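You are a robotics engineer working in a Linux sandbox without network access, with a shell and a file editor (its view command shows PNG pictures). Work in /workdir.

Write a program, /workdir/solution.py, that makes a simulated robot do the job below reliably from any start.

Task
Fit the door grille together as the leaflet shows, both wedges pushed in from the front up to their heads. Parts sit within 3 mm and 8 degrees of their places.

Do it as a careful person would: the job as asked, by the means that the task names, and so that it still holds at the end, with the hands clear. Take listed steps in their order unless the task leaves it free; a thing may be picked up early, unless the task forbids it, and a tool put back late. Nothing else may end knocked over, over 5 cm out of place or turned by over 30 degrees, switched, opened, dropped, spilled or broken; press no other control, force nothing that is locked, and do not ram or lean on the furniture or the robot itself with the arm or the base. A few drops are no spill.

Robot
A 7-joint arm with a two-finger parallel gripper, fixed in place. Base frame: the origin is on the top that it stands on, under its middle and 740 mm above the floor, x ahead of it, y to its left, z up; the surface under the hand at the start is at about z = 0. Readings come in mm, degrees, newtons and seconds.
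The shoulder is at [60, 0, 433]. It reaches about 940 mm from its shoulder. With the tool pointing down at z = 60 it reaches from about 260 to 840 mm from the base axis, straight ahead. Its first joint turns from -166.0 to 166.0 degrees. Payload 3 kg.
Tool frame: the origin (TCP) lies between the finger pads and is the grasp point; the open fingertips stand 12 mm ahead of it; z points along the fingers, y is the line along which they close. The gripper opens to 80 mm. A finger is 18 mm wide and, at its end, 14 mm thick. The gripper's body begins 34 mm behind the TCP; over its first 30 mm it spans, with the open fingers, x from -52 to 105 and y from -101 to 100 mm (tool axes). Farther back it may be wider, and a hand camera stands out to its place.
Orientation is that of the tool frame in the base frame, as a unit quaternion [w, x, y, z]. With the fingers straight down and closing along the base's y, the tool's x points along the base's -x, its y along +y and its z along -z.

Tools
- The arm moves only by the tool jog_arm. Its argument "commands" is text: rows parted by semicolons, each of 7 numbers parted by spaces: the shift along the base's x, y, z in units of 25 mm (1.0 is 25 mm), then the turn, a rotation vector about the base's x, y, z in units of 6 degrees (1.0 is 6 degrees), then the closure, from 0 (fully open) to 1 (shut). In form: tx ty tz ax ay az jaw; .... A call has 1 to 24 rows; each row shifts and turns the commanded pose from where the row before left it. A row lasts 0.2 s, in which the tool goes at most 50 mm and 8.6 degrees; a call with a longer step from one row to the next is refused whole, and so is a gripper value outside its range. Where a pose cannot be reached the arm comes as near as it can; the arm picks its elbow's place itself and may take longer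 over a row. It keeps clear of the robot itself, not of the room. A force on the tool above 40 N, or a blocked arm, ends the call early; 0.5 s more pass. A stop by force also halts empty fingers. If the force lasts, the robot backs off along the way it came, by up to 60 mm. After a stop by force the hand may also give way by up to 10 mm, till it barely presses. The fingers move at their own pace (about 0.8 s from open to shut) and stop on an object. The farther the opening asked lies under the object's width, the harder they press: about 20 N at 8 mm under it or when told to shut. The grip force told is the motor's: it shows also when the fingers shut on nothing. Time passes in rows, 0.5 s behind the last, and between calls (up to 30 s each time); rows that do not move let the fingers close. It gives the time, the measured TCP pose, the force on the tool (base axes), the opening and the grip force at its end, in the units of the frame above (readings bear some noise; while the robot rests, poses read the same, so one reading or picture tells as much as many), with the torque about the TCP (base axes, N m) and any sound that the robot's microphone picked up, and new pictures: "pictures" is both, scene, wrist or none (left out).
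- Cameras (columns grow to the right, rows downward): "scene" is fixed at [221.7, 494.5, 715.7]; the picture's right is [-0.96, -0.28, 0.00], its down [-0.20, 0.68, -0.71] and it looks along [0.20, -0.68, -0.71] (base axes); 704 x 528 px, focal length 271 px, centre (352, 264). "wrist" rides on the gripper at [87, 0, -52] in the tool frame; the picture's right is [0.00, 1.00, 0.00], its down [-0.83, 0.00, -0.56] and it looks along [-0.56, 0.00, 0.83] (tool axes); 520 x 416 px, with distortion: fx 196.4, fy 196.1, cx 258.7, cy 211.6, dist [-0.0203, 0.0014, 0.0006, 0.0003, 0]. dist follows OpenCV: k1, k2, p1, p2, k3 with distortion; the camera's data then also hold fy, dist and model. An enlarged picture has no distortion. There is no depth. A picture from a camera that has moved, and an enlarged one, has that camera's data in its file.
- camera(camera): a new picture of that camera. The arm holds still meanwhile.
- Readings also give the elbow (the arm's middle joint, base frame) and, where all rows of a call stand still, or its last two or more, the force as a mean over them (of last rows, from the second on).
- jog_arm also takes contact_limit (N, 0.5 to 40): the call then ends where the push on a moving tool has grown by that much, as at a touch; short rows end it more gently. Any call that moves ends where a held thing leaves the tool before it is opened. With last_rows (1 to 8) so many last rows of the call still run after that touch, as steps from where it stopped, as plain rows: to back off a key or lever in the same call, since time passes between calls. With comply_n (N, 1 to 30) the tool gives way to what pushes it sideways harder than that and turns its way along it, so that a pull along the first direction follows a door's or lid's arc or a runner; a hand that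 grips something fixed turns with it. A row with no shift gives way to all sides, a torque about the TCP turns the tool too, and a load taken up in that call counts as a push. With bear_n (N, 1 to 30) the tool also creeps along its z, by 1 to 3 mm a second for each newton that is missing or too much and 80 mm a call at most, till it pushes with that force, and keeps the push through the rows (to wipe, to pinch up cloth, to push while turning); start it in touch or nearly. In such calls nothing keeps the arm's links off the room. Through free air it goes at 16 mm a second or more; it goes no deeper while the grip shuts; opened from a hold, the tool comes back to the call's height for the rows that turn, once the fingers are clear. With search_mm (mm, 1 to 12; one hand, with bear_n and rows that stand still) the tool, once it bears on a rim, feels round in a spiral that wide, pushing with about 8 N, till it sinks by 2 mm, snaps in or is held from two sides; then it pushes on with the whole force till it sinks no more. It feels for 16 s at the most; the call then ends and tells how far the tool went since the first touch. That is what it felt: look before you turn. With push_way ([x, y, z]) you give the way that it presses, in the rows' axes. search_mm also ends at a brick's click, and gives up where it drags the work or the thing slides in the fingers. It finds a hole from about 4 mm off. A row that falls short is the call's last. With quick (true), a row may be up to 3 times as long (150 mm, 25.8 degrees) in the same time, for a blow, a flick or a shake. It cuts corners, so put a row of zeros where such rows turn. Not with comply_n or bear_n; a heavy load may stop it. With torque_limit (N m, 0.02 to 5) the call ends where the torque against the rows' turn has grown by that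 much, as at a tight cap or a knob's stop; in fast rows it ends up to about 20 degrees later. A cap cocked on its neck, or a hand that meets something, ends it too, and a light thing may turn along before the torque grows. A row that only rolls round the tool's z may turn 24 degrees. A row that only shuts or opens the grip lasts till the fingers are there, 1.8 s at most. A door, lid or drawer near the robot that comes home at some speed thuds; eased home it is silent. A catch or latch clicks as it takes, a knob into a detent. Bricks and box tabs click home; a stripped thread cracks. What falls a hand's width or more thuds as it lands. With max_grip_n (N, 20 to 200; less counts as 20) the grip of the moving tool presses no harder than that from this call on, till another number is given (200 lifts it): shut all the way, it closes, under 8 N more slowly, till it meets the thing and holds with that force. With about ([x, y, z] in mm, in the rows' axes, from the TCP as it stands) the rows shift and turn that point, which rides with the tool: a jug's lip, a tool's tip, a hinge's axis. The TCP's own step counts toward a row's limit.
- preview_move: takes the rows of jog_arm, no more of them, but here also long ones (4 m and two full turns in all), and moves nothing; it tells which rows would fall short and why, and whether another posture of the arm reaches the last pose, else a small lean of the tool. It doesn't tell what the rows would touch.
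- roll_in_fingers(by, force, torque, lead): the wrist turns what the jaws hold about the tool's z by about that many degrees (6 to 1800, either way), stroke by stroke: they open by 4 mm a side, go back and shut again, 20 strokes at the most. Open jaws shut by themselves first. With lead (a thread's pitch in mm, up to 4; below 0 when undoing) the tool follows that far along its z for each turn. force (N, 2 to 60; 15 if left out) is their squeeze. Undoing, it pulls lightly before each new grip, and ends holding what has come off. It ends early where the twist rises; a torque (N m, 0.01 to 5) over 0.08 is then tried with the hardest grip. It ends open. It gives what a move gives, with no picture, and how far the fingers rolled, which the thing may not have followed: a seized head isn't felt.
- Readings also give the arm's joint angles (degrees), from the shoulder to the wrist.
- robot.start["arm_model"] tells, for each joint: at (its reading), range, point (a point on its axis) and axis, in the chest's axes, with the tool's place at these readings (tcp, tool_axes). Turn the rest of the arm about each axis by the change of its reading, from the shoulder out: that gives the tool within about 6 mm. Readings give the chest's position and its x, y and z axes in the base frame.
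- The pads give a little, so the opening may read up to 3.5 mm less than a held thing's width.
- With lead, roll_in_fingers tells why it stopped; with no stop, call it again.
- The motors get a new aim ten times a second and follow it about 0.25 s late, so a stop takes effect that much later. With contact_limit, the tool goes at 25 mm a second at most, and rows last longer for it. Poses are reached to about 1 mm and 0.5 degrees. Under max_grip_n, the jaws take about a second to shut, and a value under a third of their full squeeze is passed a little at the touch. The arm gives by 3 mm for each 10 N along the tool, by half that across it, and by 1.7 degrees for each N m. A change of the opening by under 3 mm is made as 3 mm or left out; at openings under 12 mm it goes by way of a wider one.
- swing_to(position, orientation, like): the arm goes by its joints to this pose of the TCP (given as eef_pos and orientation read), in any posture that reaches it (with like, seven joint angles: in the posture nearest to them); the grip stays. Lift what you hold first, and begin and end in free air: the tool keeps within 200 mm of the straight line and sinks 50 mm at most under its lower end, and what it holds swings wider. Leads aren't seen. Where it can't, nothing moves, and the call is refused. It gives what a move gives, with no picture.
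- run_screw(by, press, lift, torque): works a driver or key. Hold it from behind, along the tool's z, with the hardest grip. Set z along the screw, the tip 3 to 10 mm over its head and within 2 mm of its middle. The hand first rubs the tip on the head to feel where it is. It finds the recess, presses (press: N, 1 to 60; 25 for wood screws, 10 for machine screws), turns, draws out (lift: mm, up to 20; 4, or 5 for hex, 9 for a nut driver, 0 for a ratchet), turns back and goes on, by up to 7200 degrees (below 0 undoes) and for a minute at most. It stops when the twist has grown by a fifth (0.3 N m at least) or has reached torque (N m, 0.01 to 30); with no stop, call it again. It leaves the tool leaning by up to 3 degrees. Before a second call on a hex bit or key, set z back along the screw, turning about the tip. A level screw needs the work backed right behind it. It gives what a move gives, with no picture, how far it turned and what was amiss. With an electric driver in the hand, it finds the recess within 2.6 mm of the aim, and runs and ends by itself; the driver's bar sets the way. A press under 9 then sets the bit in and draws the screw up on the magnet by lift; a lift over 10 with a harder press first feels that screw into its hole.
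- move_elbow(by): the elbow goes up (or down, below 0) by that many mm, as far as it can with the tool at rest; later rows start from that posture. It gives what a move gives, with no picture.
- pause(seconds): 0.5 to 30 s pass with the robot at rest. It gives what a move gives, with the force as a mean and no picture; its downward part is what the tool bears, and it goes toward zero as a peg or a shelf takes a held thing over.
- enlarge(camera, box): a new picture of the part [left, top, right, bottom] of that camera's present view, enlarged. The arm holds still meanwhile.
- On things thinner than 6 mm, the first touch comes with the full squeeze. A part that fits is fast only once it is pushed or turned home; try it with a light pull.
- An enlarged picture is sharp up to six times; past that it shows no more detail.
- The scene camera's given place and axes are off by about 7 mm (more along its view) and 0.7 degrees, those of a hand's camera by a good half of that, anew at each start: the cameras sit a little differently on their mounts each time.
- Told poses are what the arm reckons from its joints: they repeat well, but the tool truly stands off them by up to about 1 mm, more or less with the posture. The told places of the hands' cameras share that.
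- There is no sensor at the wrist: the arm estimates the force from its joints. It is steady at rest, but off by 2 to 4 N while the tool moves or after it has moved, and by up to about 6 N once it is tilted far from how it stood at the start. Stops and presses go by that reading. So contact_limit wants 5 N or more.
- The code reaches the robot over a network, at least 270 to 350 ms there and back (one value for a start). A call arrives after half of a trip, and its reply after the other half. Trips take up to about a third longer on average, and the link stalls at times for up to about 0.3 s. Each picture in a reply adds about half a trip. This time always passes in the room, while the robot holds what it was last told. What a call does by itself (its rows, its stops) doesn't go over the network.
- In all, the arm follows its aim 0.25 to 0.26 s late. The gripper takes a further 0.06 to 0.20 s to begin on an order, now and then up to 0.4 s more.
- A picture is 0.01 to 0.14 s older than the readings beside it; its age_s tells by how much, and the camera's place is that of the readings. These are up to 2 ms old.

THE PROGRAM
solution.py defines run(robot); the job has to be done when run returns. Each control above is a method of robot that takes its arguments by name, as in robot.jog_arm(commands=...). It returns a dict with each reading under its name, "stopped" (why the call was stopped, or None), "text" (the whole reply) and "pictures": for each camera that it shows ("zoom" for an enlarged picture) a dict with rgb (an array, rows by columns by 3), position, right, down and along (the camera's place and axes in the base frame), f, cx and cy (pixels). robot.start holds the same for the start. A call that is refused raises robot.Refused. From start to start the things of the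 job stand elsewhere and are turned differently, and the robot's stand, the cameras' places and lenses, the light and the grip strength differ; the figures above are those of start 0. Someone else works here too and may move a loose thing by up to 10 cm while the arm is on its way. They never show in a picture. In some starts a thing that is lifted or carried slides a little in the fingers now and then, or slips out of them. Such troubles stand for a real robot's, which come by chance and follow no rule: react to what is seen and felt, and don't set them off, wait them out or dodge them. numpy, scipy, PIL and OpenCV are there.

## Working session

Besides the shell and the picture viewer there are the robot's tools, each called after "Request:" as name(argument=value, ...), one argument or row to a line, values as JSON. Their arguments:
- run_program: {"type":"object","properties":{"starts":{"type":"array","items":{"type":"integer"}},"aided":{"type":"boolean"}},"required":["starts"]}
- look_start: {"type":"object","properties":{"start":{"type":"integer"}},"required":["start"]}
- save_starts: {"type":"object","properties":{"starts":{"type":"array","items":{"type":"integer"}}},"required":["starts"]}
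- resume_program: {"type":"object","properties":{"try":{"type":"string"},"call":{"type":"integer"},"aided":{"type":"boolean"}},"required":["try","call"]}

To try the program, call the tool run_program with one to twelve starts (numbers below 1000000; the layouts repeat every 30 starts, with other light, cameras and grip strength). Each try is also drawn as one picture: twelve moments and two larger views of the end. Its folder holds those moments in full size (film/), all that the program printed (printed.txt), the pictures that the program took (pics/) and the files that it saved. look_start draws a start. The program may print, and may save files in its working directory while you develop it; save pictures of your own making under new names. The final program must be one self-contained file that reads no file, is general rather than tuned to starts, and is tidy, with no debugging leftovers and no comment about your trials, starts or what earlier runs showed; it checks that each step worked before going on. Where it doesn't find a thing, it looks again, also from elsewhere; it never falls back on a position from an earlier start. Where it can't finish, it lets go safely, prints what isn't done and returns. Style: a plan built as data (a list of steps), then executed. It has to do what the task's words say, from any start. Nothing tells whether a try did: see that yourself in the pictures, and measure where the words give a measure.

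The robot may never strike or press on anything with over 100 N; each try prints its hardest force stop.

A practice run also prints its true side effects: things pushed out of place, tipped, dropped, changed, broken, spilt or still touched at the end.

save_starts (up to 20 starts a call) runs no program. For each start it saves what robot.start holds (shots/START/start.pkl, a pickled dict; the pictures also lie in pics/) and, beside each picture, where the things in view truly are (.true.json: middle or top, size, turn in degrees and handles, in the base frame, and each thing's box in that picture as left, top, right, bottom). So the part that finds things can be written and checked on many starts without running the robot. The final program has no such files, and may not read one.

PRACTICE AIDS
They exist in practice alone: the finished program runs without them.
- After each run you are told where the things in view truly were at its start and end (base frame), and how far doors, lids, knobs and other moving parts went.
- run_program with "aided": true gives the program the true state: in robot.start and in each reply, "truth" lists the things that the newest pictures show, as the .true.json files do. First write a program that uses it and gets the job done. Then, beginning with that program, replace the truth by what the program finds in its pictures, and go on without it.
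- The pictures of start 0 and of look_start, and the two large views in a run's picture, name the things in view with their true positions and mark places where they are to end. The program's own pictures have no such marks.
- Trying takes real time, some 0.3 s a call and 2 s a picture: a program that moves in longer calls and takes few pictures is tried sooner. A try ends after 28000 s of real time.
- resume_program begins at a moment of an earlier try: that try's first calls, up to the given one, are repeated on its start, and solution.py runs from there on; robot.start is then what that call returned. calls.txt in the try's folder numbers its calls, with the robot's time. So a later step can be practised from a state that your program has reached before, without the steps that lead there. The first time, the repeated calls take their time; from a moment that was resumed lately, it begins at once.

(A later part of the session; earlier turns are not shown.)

```bash
cd /workdir; cat src/d_kin.py src/e_arm.py src/f_find.py
```

```text
# ---------------------------------------------------------------------------
# The arm's joints
# ---------------------------------------------------------------------------

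DOWN = np.diag([-1.0, 1.0, -1.0, 1.0])      # fingers straight down, camera towards the base's -x


class Chain:
    """Forward and inverse kinematics, with the upper arm and the forearm rolled as little as may be."""

    STIFF = np.array([0, 0, 4, 0, 1, 0, 0])

    def __init__(self, start):
        model = start["arm_model"]
        chest = shift(*start["chest position"])
        chest[:3, :3] = np.transpose(start["chest axes"])
        tool = shift(*model["tcp"])
        tool[:3, :3] = Rotation.from_matrix(np.transpose(model["tool_axes"])).as_matrix()
        self.tool = chest @ tool
        self.at = np.array(model["at"], float)
        self.points = apply(chest, model["point"])
        self.axes = unit(np.array(model["axis"], float) @ chest[:3, :3].T)
        self.cross = np.array([np.cross(np.eye(3), axis) for axis in self.axes])
        self.low, self.high = np.transpose(model["range"]) + [[8, 5, 8, 34, 8, 8, 10], [-8, -5, -8, -3, -8, -8, -10]]

    def forward(self, joints):
        """The tool's pose, and a point on each joint's axis with its direction."""
        change = np.radians(joints - self.at)[:, None, None]
        turns = np.eye(3) + np.sin(change) * self.cross + (1 - np.cos(change)) * (self.cross @ self.cross)
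        T, step, points, axes = np.eye(4), np.eye(4), np.empty((7, 3)), np.empty((7, 3))
        for i, (R, point, axis) in enumerate(zip(turns, self.points, self.axes)):
            points[i], axes[i] = T[:3, :3] @ point + T[:3, 3], T[:3, :3] @ axis
            step[:3, :3], step[:3, 3] = R, point - R @ point
            T = T @ step
        return T @ self.tool, points, axes

    def solve(self, pose, near=None):
        """Joint angles that reach a pose, or None. With near, the solution next to that posture."""
        if near is None:
            wrist = apply(pose, [0, 0, -200]) - self.points[0]
            joints = np.array([math.degrees(math.atan2(wrist[1], wrist[0])), 15, 0, 120, 0, 45, 0])
            left = inv(self.forward(joints)[0]) @ pose
            joints[6] = math.degrees(math.atan2(left[1, 0] - left[0, 1], left[0, 0] + left[1, 1]))
        else:
            joints = np.array(near, float)
        for _ in range(30):
            tool, points, axes = self.forward(joints)
            miss = np.r_[(pose - tool)[:3, 3] / 300, Rotation.from_matrix((pose @ tool.T)[:3, :3]
                         - np.outer(pose[:3, 3], tool[:3, 3])).as_rotvec()]
            J = np.c_[np.cross(axes, tool[:3, 3] - points) / 300, axes].T
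            u, gains, v = np.linalg.svd(J)
            step = np.degrees((miss @ u * gains / (gains ** 2 + 1e-4)) @ v[:6])
            step -= v[6] * (v[6] @ (self.STIFF * (joints + step))) / (v[6] @ (self.STIFF * v[6]) + 0.2)
            if np.abs(miss).max() < 2e-4 and np.abs(step).max() < 0.3:
                if near is None:
                    joints[6] = (joints[6] - self.low[6] + 20) % 360 + self.low[6] - 20
                return joints if ((joints >= self.low) & (joints <= self.high)).all() else None
            joints += step * min(1, 30 / np.abs(step).max())
        return None


def hand_boxes(opening):
    """The hand as boxes in the tool frame: lower and upper corners."""
    w = opening / 2
    fingers = [[(-9, w, -7), (9, w + 14.5, 12)], [(-10.5, w, -20), (10.5, w + 20, -7)],
               [(-11, w, -34), (11, w + 26, -20)]]
    mirrored = [[(low[0], -high[1], low[2]), (high[0], -low[1], high[2])] for low, high in fingers]
    body = [[(-23, -104, -100), (23, 104, -32)], [(-33, -100, -102), (33, 100, -55)],
            [(-55, -28, -100), (0, 28, -46)], [(70, -21, -90), (112, 21, -38)], [(0, -12, -108), (90, 12, -66)]]
    return np.array(fingers + mirrored + body, float)


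def hand_shape(opening):
    shape = Shape()
    for low, high in hand_boxes(opening)[:7]:
        shape.box(*(high - low + 1)[:2], low[2], high[2] + 0.5, DARK, *((high + low) / 2)[:2], edged=False)
    return shape


def box_gaps(points, boxes):
    """For each box, how far it stays from the nearest of these points (40 mm at most)."""
    points = points[((points > boxes[:, 0].min(0) - 40) & (points < boxes[:, 1].max(0) + 40)).all(1)]
    outside = np.abs(points[:, None] - boxes.mean(1)) - (boxes[:, 1] - boxes[:, 0]) / 2
    return (np.linalg.norm(np.maximum(outside, 0), axis=2) + np.minimum(outside.max(2), 0)).min(0, initial=40)


def between(a, b, spacing):
    """Poses along the straight way from a to b."""
    way = way_between(a, b)
    count = math.ceil((apart(a, b) * (1, 2)).max() / spacing) + 1
    return [shift(*(a[:3, 3] + k * way[:3])) @ turn(way[3:], k) @ shift(*-a[:3, 3]) @ a
            for k in np.linspace(0, 1, count)]


class Room:
    """Everything the arm has to keep off: points on things, and planes such as the table top."""

    LEAST = np.array([0.8, 4.0, 1.0])       # gaps that the fingers, the hand's body and a load must keep

    def __init__(self, chain, cloud, planes):
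        self.chain, self.cloud, self.tree, self.planes = chain, cloud, cKDTree(cloud), np.array(planes, float)

    def box_gaps(self, pose, boxes):
        normals, offsets = self.planes[:, :3], self.planes[:, 3]
        to_planes = (apply(pose, boxes.mean(1)) @ normals.T + offsets
                     - (boxes[:, 1] - boxes[:, 0]) / 2 @ np.abs(normals @ pose[:3, :3]).T)
        return np.minimum(box_gaps(apply(inv(pose), self.cloud), boxes), to_planes.min(1))

    def gaps(self, pose, opening, load=None):
        """How far the fingers, the hand's body and a load, given in the tool frame, stay from everything."""
        hand = self.box_gaps(pose, hand_boxes(opening))
        carried = 40 if load is None else self.box_gaps(pose @ load.pose, load.shape.bounds[None])[0]
        return np.array([hand[:6].min(), hand[6:].min(), carried])

    def links_gap(self, joints):
        tool, points, _ = self.chain.forward(joints)
        wrist = apply(tool, [(0, 0, -125), (0, 0, -165), (0, 0, -215)])
        centres = np.concatenate([wrist, np.linspace(points[4], points[3], 6)[:4]])
        room = np.c_[self.tree.query(centres)[0], centres @ self.planes[:, :3].T + self.planes[:, 3]]
        return (room.min(1) - (52, 55, 58, 62, 65, 65, 65)).min()

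    def toll(self, poses, opening, load=None, least=LEAST, joints=None):
        """How awkward it is to pass through these poses in straight lines: infinite where it can't be done."""
        gaps, bend = np.full(3, 40.0), 0.0
        for pose in (poses[-1], *(p for a, b in zip(poses, poses[1:]) for p in between(a, b, 12))):
            gaps = np.minimum(gaps, self.gaps(pose, opening, load))
            if (gaps < least).any():
                return math.inf
        for pose in poses:
            before, joints = joints, self.chain.solve(pose, joints)
            if joints is None or self.links_gap(joints) < 0:
                return math.inf
            bend = max(bend, abs(joints[4]) - 50, 0 if before is None else 2 * np.abs(joints - before).max() - 50)
        return ((3, 14, 0) - gaps).clip(0) @ (0.3, 0.2, 0) + bend / 15

    def swing_is_free(self, first, last, opening, load=None):
        """Whether the joints can go straight from one posture to the other."""
        path = np.linspace(first, last, int((np.abs(last - first) * (4, 4, 4, 4, 2, 2, 1)).max() / 9) + 2)
        margins = 16 + 14 * np.sin(np.linspace(0, np.pi, len(path))) * min(1, len(path) / 12)
        return all(self.gaps(self.chain.forward(joints)[0], opening, load).min() >= margin
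                   and self.links_gap(joints) >= 5 for joints, margin in zip(path, margins))


# ---------------------------------------------------------------------------
# Moving the arm and taking pictures
# ---------------------------------------------------------------------------

class Setback(Exception):
    """A move or a check went wrong; the step has to be looked at anew."""


class Arm:
    """The robot's calls in terms of poses. aim is the commanded pose, pose the measured one."""

    def __init__(self, robot):
        self.robot, self.chain = robot, Chain(robot.start)
        self.mount = Mount((4, 4, 4, 0.5, 0.5, 0.5))
        self.opening = 80.0
        self.note(robot.start)
        self.aim = self.pose
        self.lens = View(robot.start["pictures"]["wrist"], self.mount)
        self.camera_readings = [twist(inv(self.pose) @ self.lens.told)]

    @property
    def camera(self):
        """The wrist camera's told place in the tool frame."""
        return untwist(np.median(self.camera_readings, 0))

    @property
    def span(self):
        """How far the fingers stand apart."""
        return max(self.opening, self.width)

    @property
    def lag(self):
        """Where the aim lies as seen from the measured pose; it stays about the same while the arm goes on."""
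        return inv(self.pose) @ self.aim

    def note(self, reply):
        """Takes over a reply's readings; tells whether the call ran to its end."""
        self.pose = shift(*reply["eef_pos"])
        self.pose[:3, :3] = Rotation.from_quat(np.roll(reply["orientation"], -1)).as_matrix()
        self.joints, self.width = np.array(reply["joint angles"], float), reply["grip_width"]
        self.force = np.array(reply["ft_force"], float)
        if reply["stopped"]:
            self.aim = self.pose
        return not reply["stopped"]

    def rows(self, steps):
        return ";".join(" ".join(f"{v:.5f}" for v in (*step[:3] / 25, *step[3:] / 6, 1 - self.opening / 80))
                        for step in steps)

    def jog(self, steps, **options):
        return all(self.note(self.robot.jog_arm(commands=self.rows(steps[i:i + 24]), pictures="none", **options))
                   for i in range(0, len(steps), 24))

    def line(self, *goals, pace=25.0, **options):
        """Goes straight from pose to pose, pace mm a row; tells whether it got there unhindered."""
        steps = []
        for goal in goals:
            count = max(1, math.ceil((apart(self.aim, goal) / (pace, 5)).max()))
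            steps += [way_between(self.aim, goal) / count] * count
            self.aim = goal
        return self.jog(steps, **options)

    def reaches(self, *goals):
        """Whether the robot itself expects to get through these poses."""
        steps = [way_between(a, b) for a, b in zip((self.aim, *goals), goals)]
        return "fall short" not in self.robot.preview_move(commands=self.rows(steps))["text"]

    def swing(self, goal, first, last):
        """Goes by the joints from one posture to another, or along the same way by short straight lines."""
        quaternion = np.roll(Rotation.from_matrix(goal[:3, :3]).as_quat(), 1)
        try:
            reply = self.robot.swing_to(position=goal[:3, 3].tolist(), orientation=quaternion.tolist(),
                                        like=last.tolist())
        except self.robot.Refused:
            postures = np.linspace(first, last, 2 + int(np.abs(last - first).max() / 10))
            return self.line(*(self.chain.forward(joints)[0] for joints in postures[1:-1]), goal)
        self.aim = goal
        return self.note(reply)

    def jaws(self, opening):
        if opening != self.opening:
            self.opening = float(opening)
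            self.jog([np.zeros(6)])

    def view(self, points=None):
        """A picture from the wrist, enlarged to the part that shows these points if that gains anything."""
        box = None
        if points is not None:
            self.lens.told = self.pose @ self.camera
            box = self.lens.box_around(points)
        reply = self.robot.camera(camera="wrist") if box is None else self.robot.enlarge(camera="wrist", box=box)
        view = View(reply["pictures"]["wrist" if box is None else "zoom"], self.mount)
        self.camera_readings.append(twist(inv(self.pose) @ view.told))
        self.pose = view.told @ inv(self.camera)
        view.hand = [Thing("hand", hand_shape(self.width), self.pose)]
        return view

    def facing(self, point, distance, yaw, tilt):
        """The tool pose from which the wrist camera looks at a point."""
        pose = turn(Z, yaw) @ turn(Y, tilt) @ DOWN
        return shift(*(point - apply(pose @ self.camera, Z * distance))) @ pose


# ---------------------------------------------------------------------------
# Finding things anywhere in a picture
# ---------------------------------------------------------------------------

HOPS = [shift(*3 * sign * axis) for axis in (X, Y) for sign in (1, -1)]


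class Rest:
    """A way in which a shape may stand or lie, at some height over the table.

    period is the turn about the vertical after which it looks the same, lean how far it may be tilted."""

    def __init__(self, shape, period, rotation=np.eye(4), height=0.0, lean=0.1):
        corners = apply(rotation, shape.corners)
        self.shape, self.period, self.height, self.lean = shape, period, height, lean
        self.pose = shift(*-(corners.min(0) + corners.max(0))[:2] / 2, height - corners[:, 2].min()) @ rotation
        self.span = np.linalg.norm(apply(self.pose, shape.corners)[:, :2], axis=1).max()
        self.step = float(np.clip(self.span / 25, 2.5, 8))

    def thing(self, name, place):
        """The shape resting at a place on the table, free to slide and turn there."""
        slack = (5, 5, 0.02 + (self.lean > 1), self.lean, self.lean, 10 if self.period else 0)
        return Thing(name, self.shape, place @ self.pose, slack, inv(self.pose))

    @cached_property
    def marks(self):
        """Points of the shape that show from above, their paints, and points just beside it."""
        skin = self.shape.skin
        upward = skin[:, 1] @ self.pose[2, :3]
        shows = upward > -0.2
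        for _, planes in self.shape.pieces:
            shows &= (skin.sum(1) @ planes[:, :3].T + planes[:, 3]).max(1) > 0
        weight = np.cumsum(shows * (upward + 0.5))
        chosen = np.searchsorted(weight, np.linspace(0.005, 0.995, 80) * weight[-1])
        corners = apply(self.pose, self.shape.corners)
        hull = corners[ConvexHull(corners[:, :2]).vertices]
        way = np.r_[0, np.cumsum(np.linalg.norm((np.roll(hull, -1, 0) - hull)[:, :2], axis=1))]
        at = np.linspace(0, way[-1], 36, endpoint=False)
        rim = np.transpose([np.interp(at, way[:-1], column, period=way[-1]) for column in hull.T])
        outward = unit(np.cross(np.roll(rim, -1, 0) - np.roll(rim, 1, 0), Z))
        return apply(self.pose, skin[chosen, 0]), self.shape.paint[chosen], rim + (1.5 + 1.2 * self.step) * outward


def grid(centre, radius, step):
    """Points on a level disc."""
    offsets = np.mgrid[-radius:radius + 1:step, -radius:radius + 1:step, 0:1].reshape(3, -1).T
    return centre + offsets[np.linalg.norm(offsets, axis=1) <= radius]


def commonest_colours(view, points):
    """Up to three colours that cover the most of these points."""
    pixels = view.project(points)[0]
    u, v = pixels[view.shows(pixels)].round().astype(int).T
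    colours, found = view.colours[v, u], []
    while len(found) < 3 and len(colours) > 20:
        distance = (((colours[:, None] - colours[::4]) / (0.15, 0.015, 0.02)) ** 2).sum(2)
        alike = distance[:, (distance < 1).sum(0).argmax()] < 5
        found.append(np.median(colours[alike], 0))
        colours = colours[~alike]
    return found


def proposals(views, things, rest, places, heading, count):
    """Scores and places on the table where a resting shape's paints suit what the things leave unexplained."""
    points, paints, beside = rest.marks
    main = np.bincount(paints).argmax()
    masks = [view.unexplained(things) for view in views]
    probes = points[paints == main]
    probes = probes[np.argsort(np.linalg.norm(probes[:, :2], axis=1))[:2]]
    probes = np.concatenate([apply(turn(Z, yaw), probes) for yaw in range(0, 360, 90)])
    seen, suits = np.zeros((2, len(views), len(places)))
    for k, (view, mask) in enumerate(zip(views, masks)):
        near = view.shows(view.project(places + Z * probes[0, 2])[0], -40)
        at = view.index(places[near, None] + probes)
        seen[k, near], suits[k, near] = mask[at].max(1), (view.paints[main] * mask)[at].max(1)
    keep = suits.sum(0) > 0.35 * seen.sum(0)
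    places, seen = places[keep], seen[:, keep] > 0
    turns = math.ceil(math.radians(rest.period) * rest.span / (2 * rest.step)) or 1
    yaws = heading + np.linspace(0, rest.period, turns, endpoint=False)
    sums = np.zeros((4, len(places), turns))
    for view, mask, near in zip(views, masks, seen):
        inside, outside = view.paints * mask, (0.25 * view.paints[TABLE] - 0.5 * view.paints[main]) * mask
        for k, yaw in enumerate(yaws):
            on, off = (view.index(places[near, None] + apply(turn(Z, yaw), p)) for p in (points, beside))
            sums[:, near, k] += [values.mean(1) for values in (inside[(paints, *on)], mask[on], outside[off], mask[off])]
    scores = sums[0] / (sums[1] + 0.15) + sums[2] / (sums[3] + 0.15)
    best, found = scores.max(1), []
    while len(found) < count and best.max(initial=0) > 0.25:
        i = best.argmax()
        found.append((best[i], shift(*places[i]) @ turn(Z, yaws[scores[i].argmax()])))
        best[np.linalg.norm(places - places[i], axis=1) < 6 + 1.5 * rest.step] = 0
    return found


def support(view, thing, others):
    """How well a picture bears out a thing's edges and its paints (0 to 1), and how much of it shows."""
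    every = 1 + len(thing.shape.skin) // 500
    skin, paints = thing.shape.skin[::every], thing.shape.paint[::every]
    points = apply(thing.pose, skin[:, 0])
    pixels = view.project(points)[0]
    if not view.shows(pixels).any():
        return 0.0, 0.0, 0.0
    facing = (unit(view.pose[:3, 3] - points) * (skin[:, 1] @ thing.pose[:3, :3].T)).sum(1).clip(0)
    facing *= ~view.hidden(points, [thing])
    seen = facing * view.shows(pixels) * ~view.hidden(points, others)
    edges, directions, rim = view.contour(thing, others, 3.0)
    if rim.sum() < 6 or not seen.any():
        return 0.0, 0.0, 0.0
    edges = apply(thing.pose, edges[rim])
    edge_pixels, normals = view.across(edges, directions[rim] @ thing.pose[:3, :3].T)
    reach = np.maximum(1.3 * view.f[0] / view.project(edges)[1], 1.8)
    offset, strength = view.nearest_edges(edge_pixels, normals, reach)
    borne = strength * np.maximum(1 - (offset / reach) ** 2, 0)
    facing_each_way = (normals @ circle(2, 0, n=24)[:12, :2].T) ** 4
    weakest = ((borne @ facing_each_way + 2 * borne.mean()) / (facing_each_way.sum(0) + 2)).min()
    return ((borne.mean() + weakest) / 2,
            np.average(view.paints[(paints, *view.index(points))], weights=seen), seen.sum() / facing.sum())


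def verdict(thing, views, others):
    """How well several pictures bear a thing out (0 to 1); None if too little of it shows."""
    edges, paints, seen = np.transpose([support(view, thing, others) for view in views])
    return np.average(edges * paints, weights=seen ** 2) if seen.sum() > 0.35 else None


def settle(thing, views, others, reach, hops=()):
    """Fits a thing, also from starts some hops aside (in the axes of its pivot); returns the best verdict."""
    def attempt(pose, reaches):
        trial = replace(thing, pose=pose)
        fit([trial], views, others, reaches=reaches)
        return verdict(trial, views, others) or 0.0, trial.pose

    score, thing.pose = attempt(thing.pose, np.geomspace(reach, 1, 5))
    for _ in range(3):
        trials = [attempt(thing.pose @ thing.pivot @ hop @ inv(thing.pivot), (2, 1.4, 1)) for hop in hops]
        better, pose = max(trials, key=lambda trial: trial[0], default=(0, None))
        if better < score + 0.01:
            break
        score, thing.pose = better, pose
    return score


def overlaps(thing, other):
    """Whether a good part of a thing lies inside another."""
    if np.linalg.norm(thing.middle - other.middle) > sum(np.linalg.norm(np.ptp(t.shape.bounds, axis=0)) / 2
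                                                        for t in (thing, other)):
        return False
    points = apply(inv(other.pose), thing.cloud)
    inside = [(points @ planes[:, :3].T + planes[:, 3]).max(1) < 0.5 for _, planes in other.shape.pieces]
    return np.any(inside, 0).mean() > 0.25
```

```bash
cd /workdir; cat src/g_kinds.py src/h_bench.py
```

```text
# ---------------------------------------------------------------------------
# The kinds of parts, how to hold them, and the plan
# ---------------------------------------------------------------------------

@dataclass(eq=False)
class Grip:
    """The tool's pose in a part's frame. A makeshift grip serves only to set the part down elsewhere."""
    pose: np.ndarray
    width: float
    cost: float = 0.0
    spare: float = 14.0
    makeshift: bool = False

    @property
    def opening(self):
        return self.width + self.spare


def grips(pad, yaws, tilts, width, cost=0.0, axes=np.eye(4), **how):
    """Grips with the pads' middle at a point, closing level at these yaws, tilted about the closing line."""
    return [Grip(shift(*pad) @ axes @ turn(Z, yaw) @ turn(Y, tilt) @ DOWN @ shift(z=-3.5), width,
                 cost + abs(tilt) / 20, **how) for yaw in yaws for tilt in tilts]


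def both_ways(*values):
    return [sign * value for value in values for sign in (1, -1)]


@dataclass(eq=False)
class Kind:
    """rests: the usual ways to be found; fallen: the ways to lie after a fall."""
    name: str
    shape: Shape
    rests: list
    fallen: list = ()
    grips: list = ()
    turns: tuple = (0,)         # turns about its own z that suit its seat
    entries: tuple = ()         # shifts off its seat at which it is checked on its way in
    push: float = 10.0          # newtons to press it home with
    rise: float = 20.0          # how far it has to be lifted to come clear of its holder
    drop: float = 0.0           # how far it slides down to its seat by itself
    laid: Rest = None           # how it is set down on the table


ROUND = range(0, 360, 15)


def picket_kind(name, shape, turns):
    holds = (grips((0, 0, 156.5), ROUND, [0, *both_ways(10, 20, 30)], 10, spare=16)
             + grips((0, 0, 114), ROUND, both_ways(45, 60, 75, 90), 10, 2))
    return Kind(name, shape, [Rest(shape, 0, height=8, lean=0.6)], [Rest(shape, 360, turn(Y, 90), lean=2)], holds,
                turns, [Z * 105, Z * 28], rise=38)


def rail_kind(name, shape, width, hover, drop):
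    holds = (grips((0, 0, 7.5), (0, 180), [0], width, spare=12) + grips((0, 0, 9.8), (0, 180), [0], width, 1, spare=12)
             + grips((0, 0, 13), (0, 180), both_ways(10), width, 2, spare=12))
    for roll in both_ways(15, 25, 35, 45, 55):
        across = width * math.cos(math.radians(roll)) + RAIL * abs(math.sin(math.radians(roll)))
        holds += grips(np.array([0, 0, RAIL / 2]) + apply(turn(X, roll), Z * 1.5), (0, 180), [0], across, 2,
                       turn(X, roll), makeshift=True)
    rests = [Rest(shape, 180, height=12), Rest(shape, 360, turn(X, 40), lean=5)]
    return Kind(name, shape, rests, [Rest(shape, 180)], holds, (0, 180), [Z * (hover + 16), Z * hover], drop=drop,
                laid=Rest(shape, 180))


def finial_kind(name, shape):
    holds = (grips((0, 0, 10.5), ROUND, [0], 19) + grips((0, 0, 13.8), ROUND, both_ways(15, 30, 45, 60), 19)
             + grips((0, 0, 9.5), ROUND, both_ways(45, 60, 75, 90), 19, 1))
    return Kind(name, shape, [Rest(shape, 0)], [Rest(shape, 360, turn(Y, 90), lean=3)], holds, ROUND,
                [Z * 40, Z * 21], laid=Rest(shape, 0))


TWISTED_PICKET = picket_kind("twisted picket", TWISTED, (0, 90, 180, 270))
BEADED_PICKET = picket_kind("beaded picket", BEADED, ROUND)
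SLOTTED_RAIL = rail_kind("slotted rail", SLOTTED, 24, POST_TOP - LEDGE + 5, 35)
CAP_RAIL = rail_kind("cap rail", CAP, 28, POST_TOP - SHOULDER + 5, 0)
BALL_FINIAL = finial_kind("ball finial", BALL)
BUD_FINIAL = finial_kind("bud finial", BUD)
COPPER_RING = Kind(
    "copper ring", RING, [Rest(RING, 180, height=7, lean=0.6)], [Rest(RING, 360, turn(X, 90), lean=1)],
    grips((0, 0, 43.5), (0, 180), [0, *both_ways(6)], 8.2, spare=16),
    (0, 180), [Z * 84, Z * 13], rise=24)
BRASS_WEDGE = Kind(
    "brass wedge", WEDGE, [Rest(WEDGE, 360)], [Rest(WEDGE, 360, turn(Y, a), lean=2) for a in (90, -90, 180)],
    grips((0, -17.5, 10.5), [90], [0], 12) + grips((0, -19.5, 14), [90], both_ways(15, 30, 45, 60), 12)
    + grips((0, -17.5, 10.5), [270], [0], 12, 3) + grips((0, -19.5, 14), [270], both_ways(15, 30, 45, 60), 12, 3)
    + grips((0, 0, 9.8), (0, 180), [0], 50, 2, spare=12, makeshift=True)
    + grips((0, 0, 13.6), (0, 180), both_ways(45), 50, 1, spare=12, makeshift=True),
    (0,), [np.array([0, -42, 22]), np.array([0, -36, 1.5])], push=20, laid=Rest(WEDGE, 360))
KINDS = {kind.name: kind for kind in (TWISTED_PICKET, BEADED_PICKET, SLOTTED_RAIL, CAP_RAIL, COPPER_RING, BRASS_WEDGE,
                                      BALL_FINIAL, BUD_FINIAL)}

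GRILLE_FRAME = Kind("frame", FRAME, [Rest(FRAME, 180)])
LEAFLET_STAND = Kind("leaflet", LEAFLET, [Rest(LEAFLET, 360)])
HOLDERS = [Kind("picket rack", RACK, [Rest(RACK, 180)]), Kind("ring tray", TRAY, [Rest(TRAY, 180)]),
           Kind("rail rest", REST, [Rest(REST, 180)])]


@dataclass(eq=False)
class Step:
    """One part goes to a seat, given in the frame of the thing that takes it."""
    what: str
    kind: Kind
    onto: Kind
    seat: tuple


TOP = SHOULDER + RAIL
PLAN = [
    Step("left twisted picket", TWISTED_PICKET, GRILLE_FRAME, (-PITCH, 0, BAR - 22)),
    Step("right twisted picket", TWISTED_PICKET, GRILLE_FRAME, (PITCH, 0, BAR - 22)),
    Step("beaded picket", BEADED_PICKET, GRILLE_FRAME, (0, 0, BAR - 22)),
    Step("slotted rail", SLOTTED_RAIL, GRILLE_FRAME, (0, 0, LEDGE)),
    *(Step(f"copper ring {k + 1}", COPPER_RING, SLOTTED_RAIL, ((k - 1.5) * PITCH, 0, 1)) for k in range(4)),
    Step("cap rail", CAP_RAIL, GRILLE_FRAME, (0, 0, SHOULDER)),
    Step("left wedge", BRASS_WEDGE, GRILLE_FRAME, (-POST, 1.35, TOP)),
    Step("right wedge", BRASS_WEDGE, GRILLE_FRAME, (POST, 1.35, TOP)),
    Step("left ball finial", BALL_FINIAL, GRILLE_FRAME, (-PITCH, 0, TOP)),
    Step("right ball finial", BALL_FINIAL, GRILLE_FRAME, (PITCH, 0, TOP)),
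    Step("bud finial", BUD_FINIAL, GRILLE_FRAME, (0, 0, TOP)),
]


# ---------------------------------------------------------------------------
# The bench: what stands where, and how to get about between it all
# ---------------------------------------------------------------------------

SURE, LIKELY = 0.28, 0.18                   # verdicts on a find
REACH = 880


class Bench:
    def __init__(self, arm):
        self.arm = arm
        self.things = [Thing("stand", STAND, np.eye(4))]
        self.loose = []                     # those of the things that are parts still to be fitted
        self.held = None                    # the part in the fingers, in the tool frame
        self.base = np.eye(4)               # the table under the frame, with -y to the front
        self.body = Thing("body", BODY, np.eye(4))
        self.planes = [(0, 0, 1, -280)]     # until the bench is known, the hand stays high
        self.cells = grid(np.zeros(3), REACH, 10)
        self.bare = np.zeros(len(self.cells), bool)

    def named(self, name):
        return [thing for thing in self.things if thing.name == name]

    def without(self, *left_out):
        return [thing for thing in self.things if thing not in left_out]

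    def forget(self, thing):
        self.things, self.loose = self.without(thing), [part for part in self.loose if part is not thing]

    def room(self, things=None):
        clouds = [thing.cloud for thing in (self.things if things is None else things)]
        return Room(self.arm.chain, np.concatenate(clouds), self.planes)

    # -- getting about --

    def climbs(self, room, pose, joints=None):
        """Ever longer ways from a pose up into free air, each with the posture at its end."""
        way, opening = [pose], self.arm.span
        least = np.minimum(Room.LEAST, room.gaps(pose, opening, self.held) - 0.5)
        joints = self.arm.chain.solve(pose, joints)
        if joints is not None:
            yield way, joints
        for _ in range(8):
            out = (way[-1][:3, 3] - self.arm.chain.points[0]) * (1, 1, 0)
            ease = unit(out) * np.sign(480 - np.linalg.norm(out))
            for step in (Z * 45, -way[-1][:3, 2] * 45, (Z + ease) * 35, ease * 45):
                higher = shift(*step) @ way[-1]
                if room.toll([way[-1], higher][joints is None:], opening, self.held, least, joints) < 8:
                    break
            else:
                return
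            way, joints = [*way, higher], self.arm.chain.solve(higher, joints)
            yield way, joints

    def route(self, goal):
        """A way up, the postures to swing between and a way down to a goal; None if there is none."""
        arm, room = self.arm, self.room()
        if room.toll([goal], arm.span, self.held) == math.inf:
            return None
        if ((apart(arm.aim, goal) < (120, 20)).all()
                and room.toll([arm.aim, goal], arm.span, self.held, np.full(3, 8), arm.joints) < 3):
            return [goal], None, []
        ends = product(self.climbs(room, arm.aim, arm.joints), self.climbs(room, goal))
        wary = self.room([*self.things, self.body])
        for (up, first), (down, last) in sorted(ends, key=lambda pair: len(pair[0][0]) + len(pair[1][0])):
            if wary.swing_is_free(first, last, arm.span, self.held):
                return up[1:], (first, last), down[::-1]
        return None

    def follow(self, route):
        up, postures, down = route
        if not (self.arm.line(*up) and (postures is None or self.arm.swing(down[0], *postures))
                and self.arm.line(*down[1:])):
            raise Setback("the arm was stopped on its way")

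    def travel(self, goal):
        route = self.route(goal)
        if route is None:
            raise Setback("there is no free way")
        self.follow(route)

    # -- looking --

    def look_at(self, points, bearing=90.0, slant=25.0, distance=420.0):
        """A picture of some points, as nearly as can be along a bearing (90: from the front) and a slant."""
        arm, middle = self.arm, (points.min(0) + points.max(0)) / 2
        sight = apply(turn(Z, yaw_of(self.base) + bearing) @ turn(Y, -slant), -Z)
        poses = [arm.facing(middle, distance + more, yaw_of(self.base) + yaw, tilt)
                 for yaw in range(0, 360, 45) for tilt in (-6, 9, 22, 34, 48, 62) for more in (0, 90)]
        room, costs = self.room([*self.things, self.body]), []
        for pose in poses:
            arm.lens.told = pose @ arm.camera
            blocked = arm.lens.hidden(points[::1 + len(points) // 40] + Z, self.named("stand") + self.named("leaflet"))
            costs.append(angle(arm.lens.told[:3, 2], sight) + 0.3 * angle(pose[:3, 2], -Z) + 60 * blocked.mean()
                         + np.linalg.norm(arm.lens.told[:3, 3] - middle) / 12)
        for k in np.argsort(costs)[:60]:
            route = self.route(poses[k]) if room.toll([poses[k]], arm.span, self.held) < 1 else None
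            if route is not None:
                self.follow(route)
                return arm.view(points)
        return arm.view(points)

    def note_bare_table(self, view):
        self.bare |= (view.paints[TABLE] * view.unexplained(self.things))[view.index(self.cells)] > 0.5
        for plane in self.planes[1:]:
            self.bare &= self.cells @ plane[:3] + plane[3] > 0

    def places(self, centre, radius, step):
        """Points of the table top around a centre, as far as its extent is known."""
        places = grid(np.r_[centre[:2], self.base[2, 3]], radius, step)
        if not self.bare.any():
            return places
        bare = self.cells[self.bare, :2]
        solid = cKDTree(bare).query_ball_point(bare, 25, return_length=True) > 18
        sides = ConvexHull(bare[solid]).equations
        return places[(places[:, :2] @ sides[:, :2].T + sides[:, 2]).max(1) < 20]

    def spots(self, part, rest):
        """For each of several headings, poses on free table for a resting part, each with a cost, best first."""
        covered = cKDTree(np.r_[self.cells[~self.bare, :2], self.room(self.without(part)).cloud[:, :2]])
        places = self.places(self.base[:3, 3], 500, 20)
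        places = places[np.abs(np.linalg.norm(places, axis=1) - 510) < 200]
        footprint = apply(rest.pose, part.shape.cloud[::5])
        for yaw in range(0, 360, 15):
            turned = turn(Z, yaw_of(self.base) + yaw)
            clear = covered.query((places[:, None] + apply(turned, footprint))[..., :2])[0].min(1, initial=60)
            costs = (60 - clear) / 15 + np.linalg.norm(places - part.middle, axis=1) / 400
            yield [(costs[k], shift(*places[k]) @ turned @ rest.pose) for k in np.argsort(costs) if clear[k] > 10]

    def sightings(self, kind, rests, views, centre, radius, count):
        """Things of a kind that these pictures may show, each with its score."""
        rough = []
        for rest in rests:
            places = self.places(centre, radius, rest.step)
            for paint, place in proposals(views, self.things, rest, places, yaw_of(self.base), 2 * count + 3):
                thing = rest.thing(kind.name, place)
                showing = [view for view in views if support(view, thing, self.things)[2] > 0.3]
                if showing and not any(overlaps(thing, other) for other in self.things):
                    weight = min(paint, 1) ** 0.5
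                    rough.append((weight * settle(thing, showing, self.things, 1.6 * rest.step), weight, thing, showing))
        rough.sort(key=lambda entry: -entry[0])
        return [(weight * settle(thing, showing, self.things, 1.5, HOPS), thing)
                for score, weight, thing, showing in rough[:count + 2] if score > 0.05]

    def find(self, wanted, views, centre, radius, least, fallen=False):
        """Adds to the things the best sightings of the kinds listed, one for each entry; returns them."""
        sightings = [(score, kind, thing) for kind in dict.fromkeys(wanted) for score, thing in self.sightings(
            kind, [*kind.rests, *(kind.fallen if fallen else ())], views, centre, radius, wanted.count(kind))]
        wanted, found = list(wanted), []
        for score, kind, thing in sorted(sightings, key=lambda sighting: -sighting[0]):
            if score > least and kind in wanted and not any(
                    overlaps(thing, other) or overlaps(other, thing) for other in self.things):
                wanted.remove(kind)
                self.things.append(thing)
                found.append(thing)
        return found

    def missing(self, wanted):
        """Those of the kinds listed for which no loose part is known."""
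        wanted = list(wanted)
        for part in self.loose:
            wanted.remove(KINDS[part.name])
        return wanted

    def find_parts(self, wanted, views, centre, radius, fallen):
        """Finds missing parts, the long ones before those that could be taken for a piece of them."""
        doubtful = []
        for long, least in product((True, False), (SURE, (SURE + LIKELY) / 2, LIKELY)):
            kinds = [kind for kind in self.missing(wanted) if (np.ptp(kind.shape.bounds, axis=0).max() > 100) == long]
            found = self.find(kinds, views, centre, radius, least, fallen)
            self.loose += found
            doubtful += found if least < SURE else []
        return doubtful

    def confirm(self, part, views):
        """Fits a loose part to new pictures, or forgets it if it isn't there."""
        trial = replace(part)
        if settle(trial, views, self.without(part), 4, HOPS) < LIKELY:
            self.forget(part)
            return False
        part.pose = trial.pose
        return True

    def search(self, wanted, patches, bearing, views, fallen=True):
        """Adds pictures of some patches of the table to the views, and finds missing parts on those patches."""
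        for patch in patches:
            views.append(self.look_at(patch, bearing, 28))
            self.note_bare_table(views[-1])
        corners = np.concatenate(patches)
        centre = corners.mean(0)
        for part in self.find_parts(wanted, views, centre, np.linalg.norm(corners - centre, axis=1).max(), fallen):
            views.append(self.look_at(part.corners, bearing + 45, 40, 280))
            self.confirm(part, views[-1:])

    def restock(self, wanted, near):
        """Looks from ever new sides for missing parts: around a point first, then all over the table."""
        views, around = [], [apply(shift(*near[:2]) @ turn(Z, yaw_of(self.base)), rect(330, 330, self.base[2, 3]))]
        for patches, bearing in [*product([around], (90, 0, 180, 270)), *product([self.patches()], (45, 135, 270))]:
            if self.missing(wanted):
                self.search(wanted, patches, bearing, views)

    # -- getting to know the bench --

    def find_frame(self):
        arm = self.arm
        shoulder = arm.chain.points[0] * (1, 1, 0)
        above = shift(*shoulder) @ turn(Z, yaw_of(np.c_[arm.pose[:3, 3] - shoulder])) @ shift(380, 0, 520)
        for yaw, tilt in ((0, 15), (50, 5), (-50, 5), (0, -15)):
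            self.travel(above @ turn(Z, yaw) @ turn(Y, tilt) @ DOWN)
            picture = arm.view()
            for colour in commonest_colours(picture, grid(arm.pose[:3, 3] * (0.7, 0.7, 0), 350, 12)):
                arm.mount.table_colour = colour
                picture.__dict__.pop("paints", None)
                found = self.find([GRILLE_FRAME], [picture], np.zeros(3), REACH - 150, 0.22)
                if found:
                    return found[0], picture
        raise Setback("the frame of the grille is not to be seen")

    def calibrate(self, frame, views):
        """Measures the frame and the wrist camera's mount together, from pictures of several sides."""
        mount, rough, trials = self.arm.mount, frame.pose, []
        for x, y in product((0, 9, -9), repeat=2):
            frame.pose, mount.pose = rough @ shift(x, y), np.eye(4)
            frame.slack, mount.slack = (10, 10, 0.1, 0.01, 0.01, 3), (0.5, 0.5, 0.5, 0.05, 0.05, 0.05)
            fit([frame], views, mounts=[mount], reaches=np.repeat((14, 12, 10, 8, 6, 4), 2), spacing=8)
            frame.slack, mount.slack = (10, 10, 1, 0.1, 0.1, 3), (4, 4, 4, 0.5, 0.5, 0.5)
            fit([frame], views, mounts=[mount], reaches=(4, 3, 2, 2, 1.5, 1, 1, 0.7, 0.7))
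            trials.append((min(support(view, frame, [])[0] for view in views), frame.pose, mount.pose))
        score, frame.pose, mount.pose = max(trials, key=lambda trial: trial[0])
        if score < 0.3:
            self.forget(frame)
            raise Setback("the frame could not be measured")
        self.base = shift(*frame.pose[:3, 3]) @ turn(Z, yaw_of(frame.pose))
        self.cells[:, 2] = self.base[2, 3]

    def find_front(self, frame):
        """Finds the leaflet, which stands behind the grille, and turns the frame's axes to suit."""
        views = []
        for bearing in (0, 180, 90, 270):
            views.append(self.look_at(grid(self.base[:3, 3], 480, 60), bearing, 10, 520))
            for leaflet in self.find([LEAFLET_STAND], views, self.base[:3, 3], 450, 0.22):
                if (leaflet.middle - frame.middle) @ self.base[:3, 1] < 0:
                    frame.pose, self.base = frame.pose @ turn(Z, 180), self.base @ turn(Z, 180)
                views.append(self.look_at(grid(leaflet.middle, 380, 60), 90, 30, 480))
                self.forget(leaflet)
                if not self.find([LEAFLET_STAND], views, leaflet.middle, 250, 0.22):
                    self.things.append(leaflet)
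                back = self.base[:3, 1]
                self.planes = [(0, 0, 1, -self.base[2, 3]), np.r_[-back, (self.things[-1].corners @ back).max() + 20]]
                return views
        raise Setback("the leaflet is not to be seen")

    def patches(self):
        """Squares that cover the table within reach, in rows along the grille."""
        local = apply(inv(self.base), self.cells[self.bare])
        square = np.floor(local[:, :2] / 280 + (0.5, 0.9)).astype(int)
        keys, counts = np.unique(square, axis=0, return_counts=True)
        keys = sorted(keys[counts > 90], key=lambda key: (key[1], key[0] * (-1) ** abs(key[1])))
        return [apply(self.base @ shift(*(key - (0, 0.4)) * 280), rect(330, 330, 0)) for key in keys]

    def explore(self, wanted):
        frame, overview = self.find_frame()
        self.base = frame.pose
        views = [self.look_at(frame.corners, bearing, slant, 340)
                 for bearing, slant in ((0, 30), (90, 20), (180, 25), (270, 25))]
        self.calibrate(frame, views)
        for view in (overview, *self.find_front(frame)):
            self.note_bare_table(view)
        self.search(wanted, self.patches(), 90, views, False)
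        self.find(HOLDERS, views, self.base[:3, 3], 600, 0.08)
```

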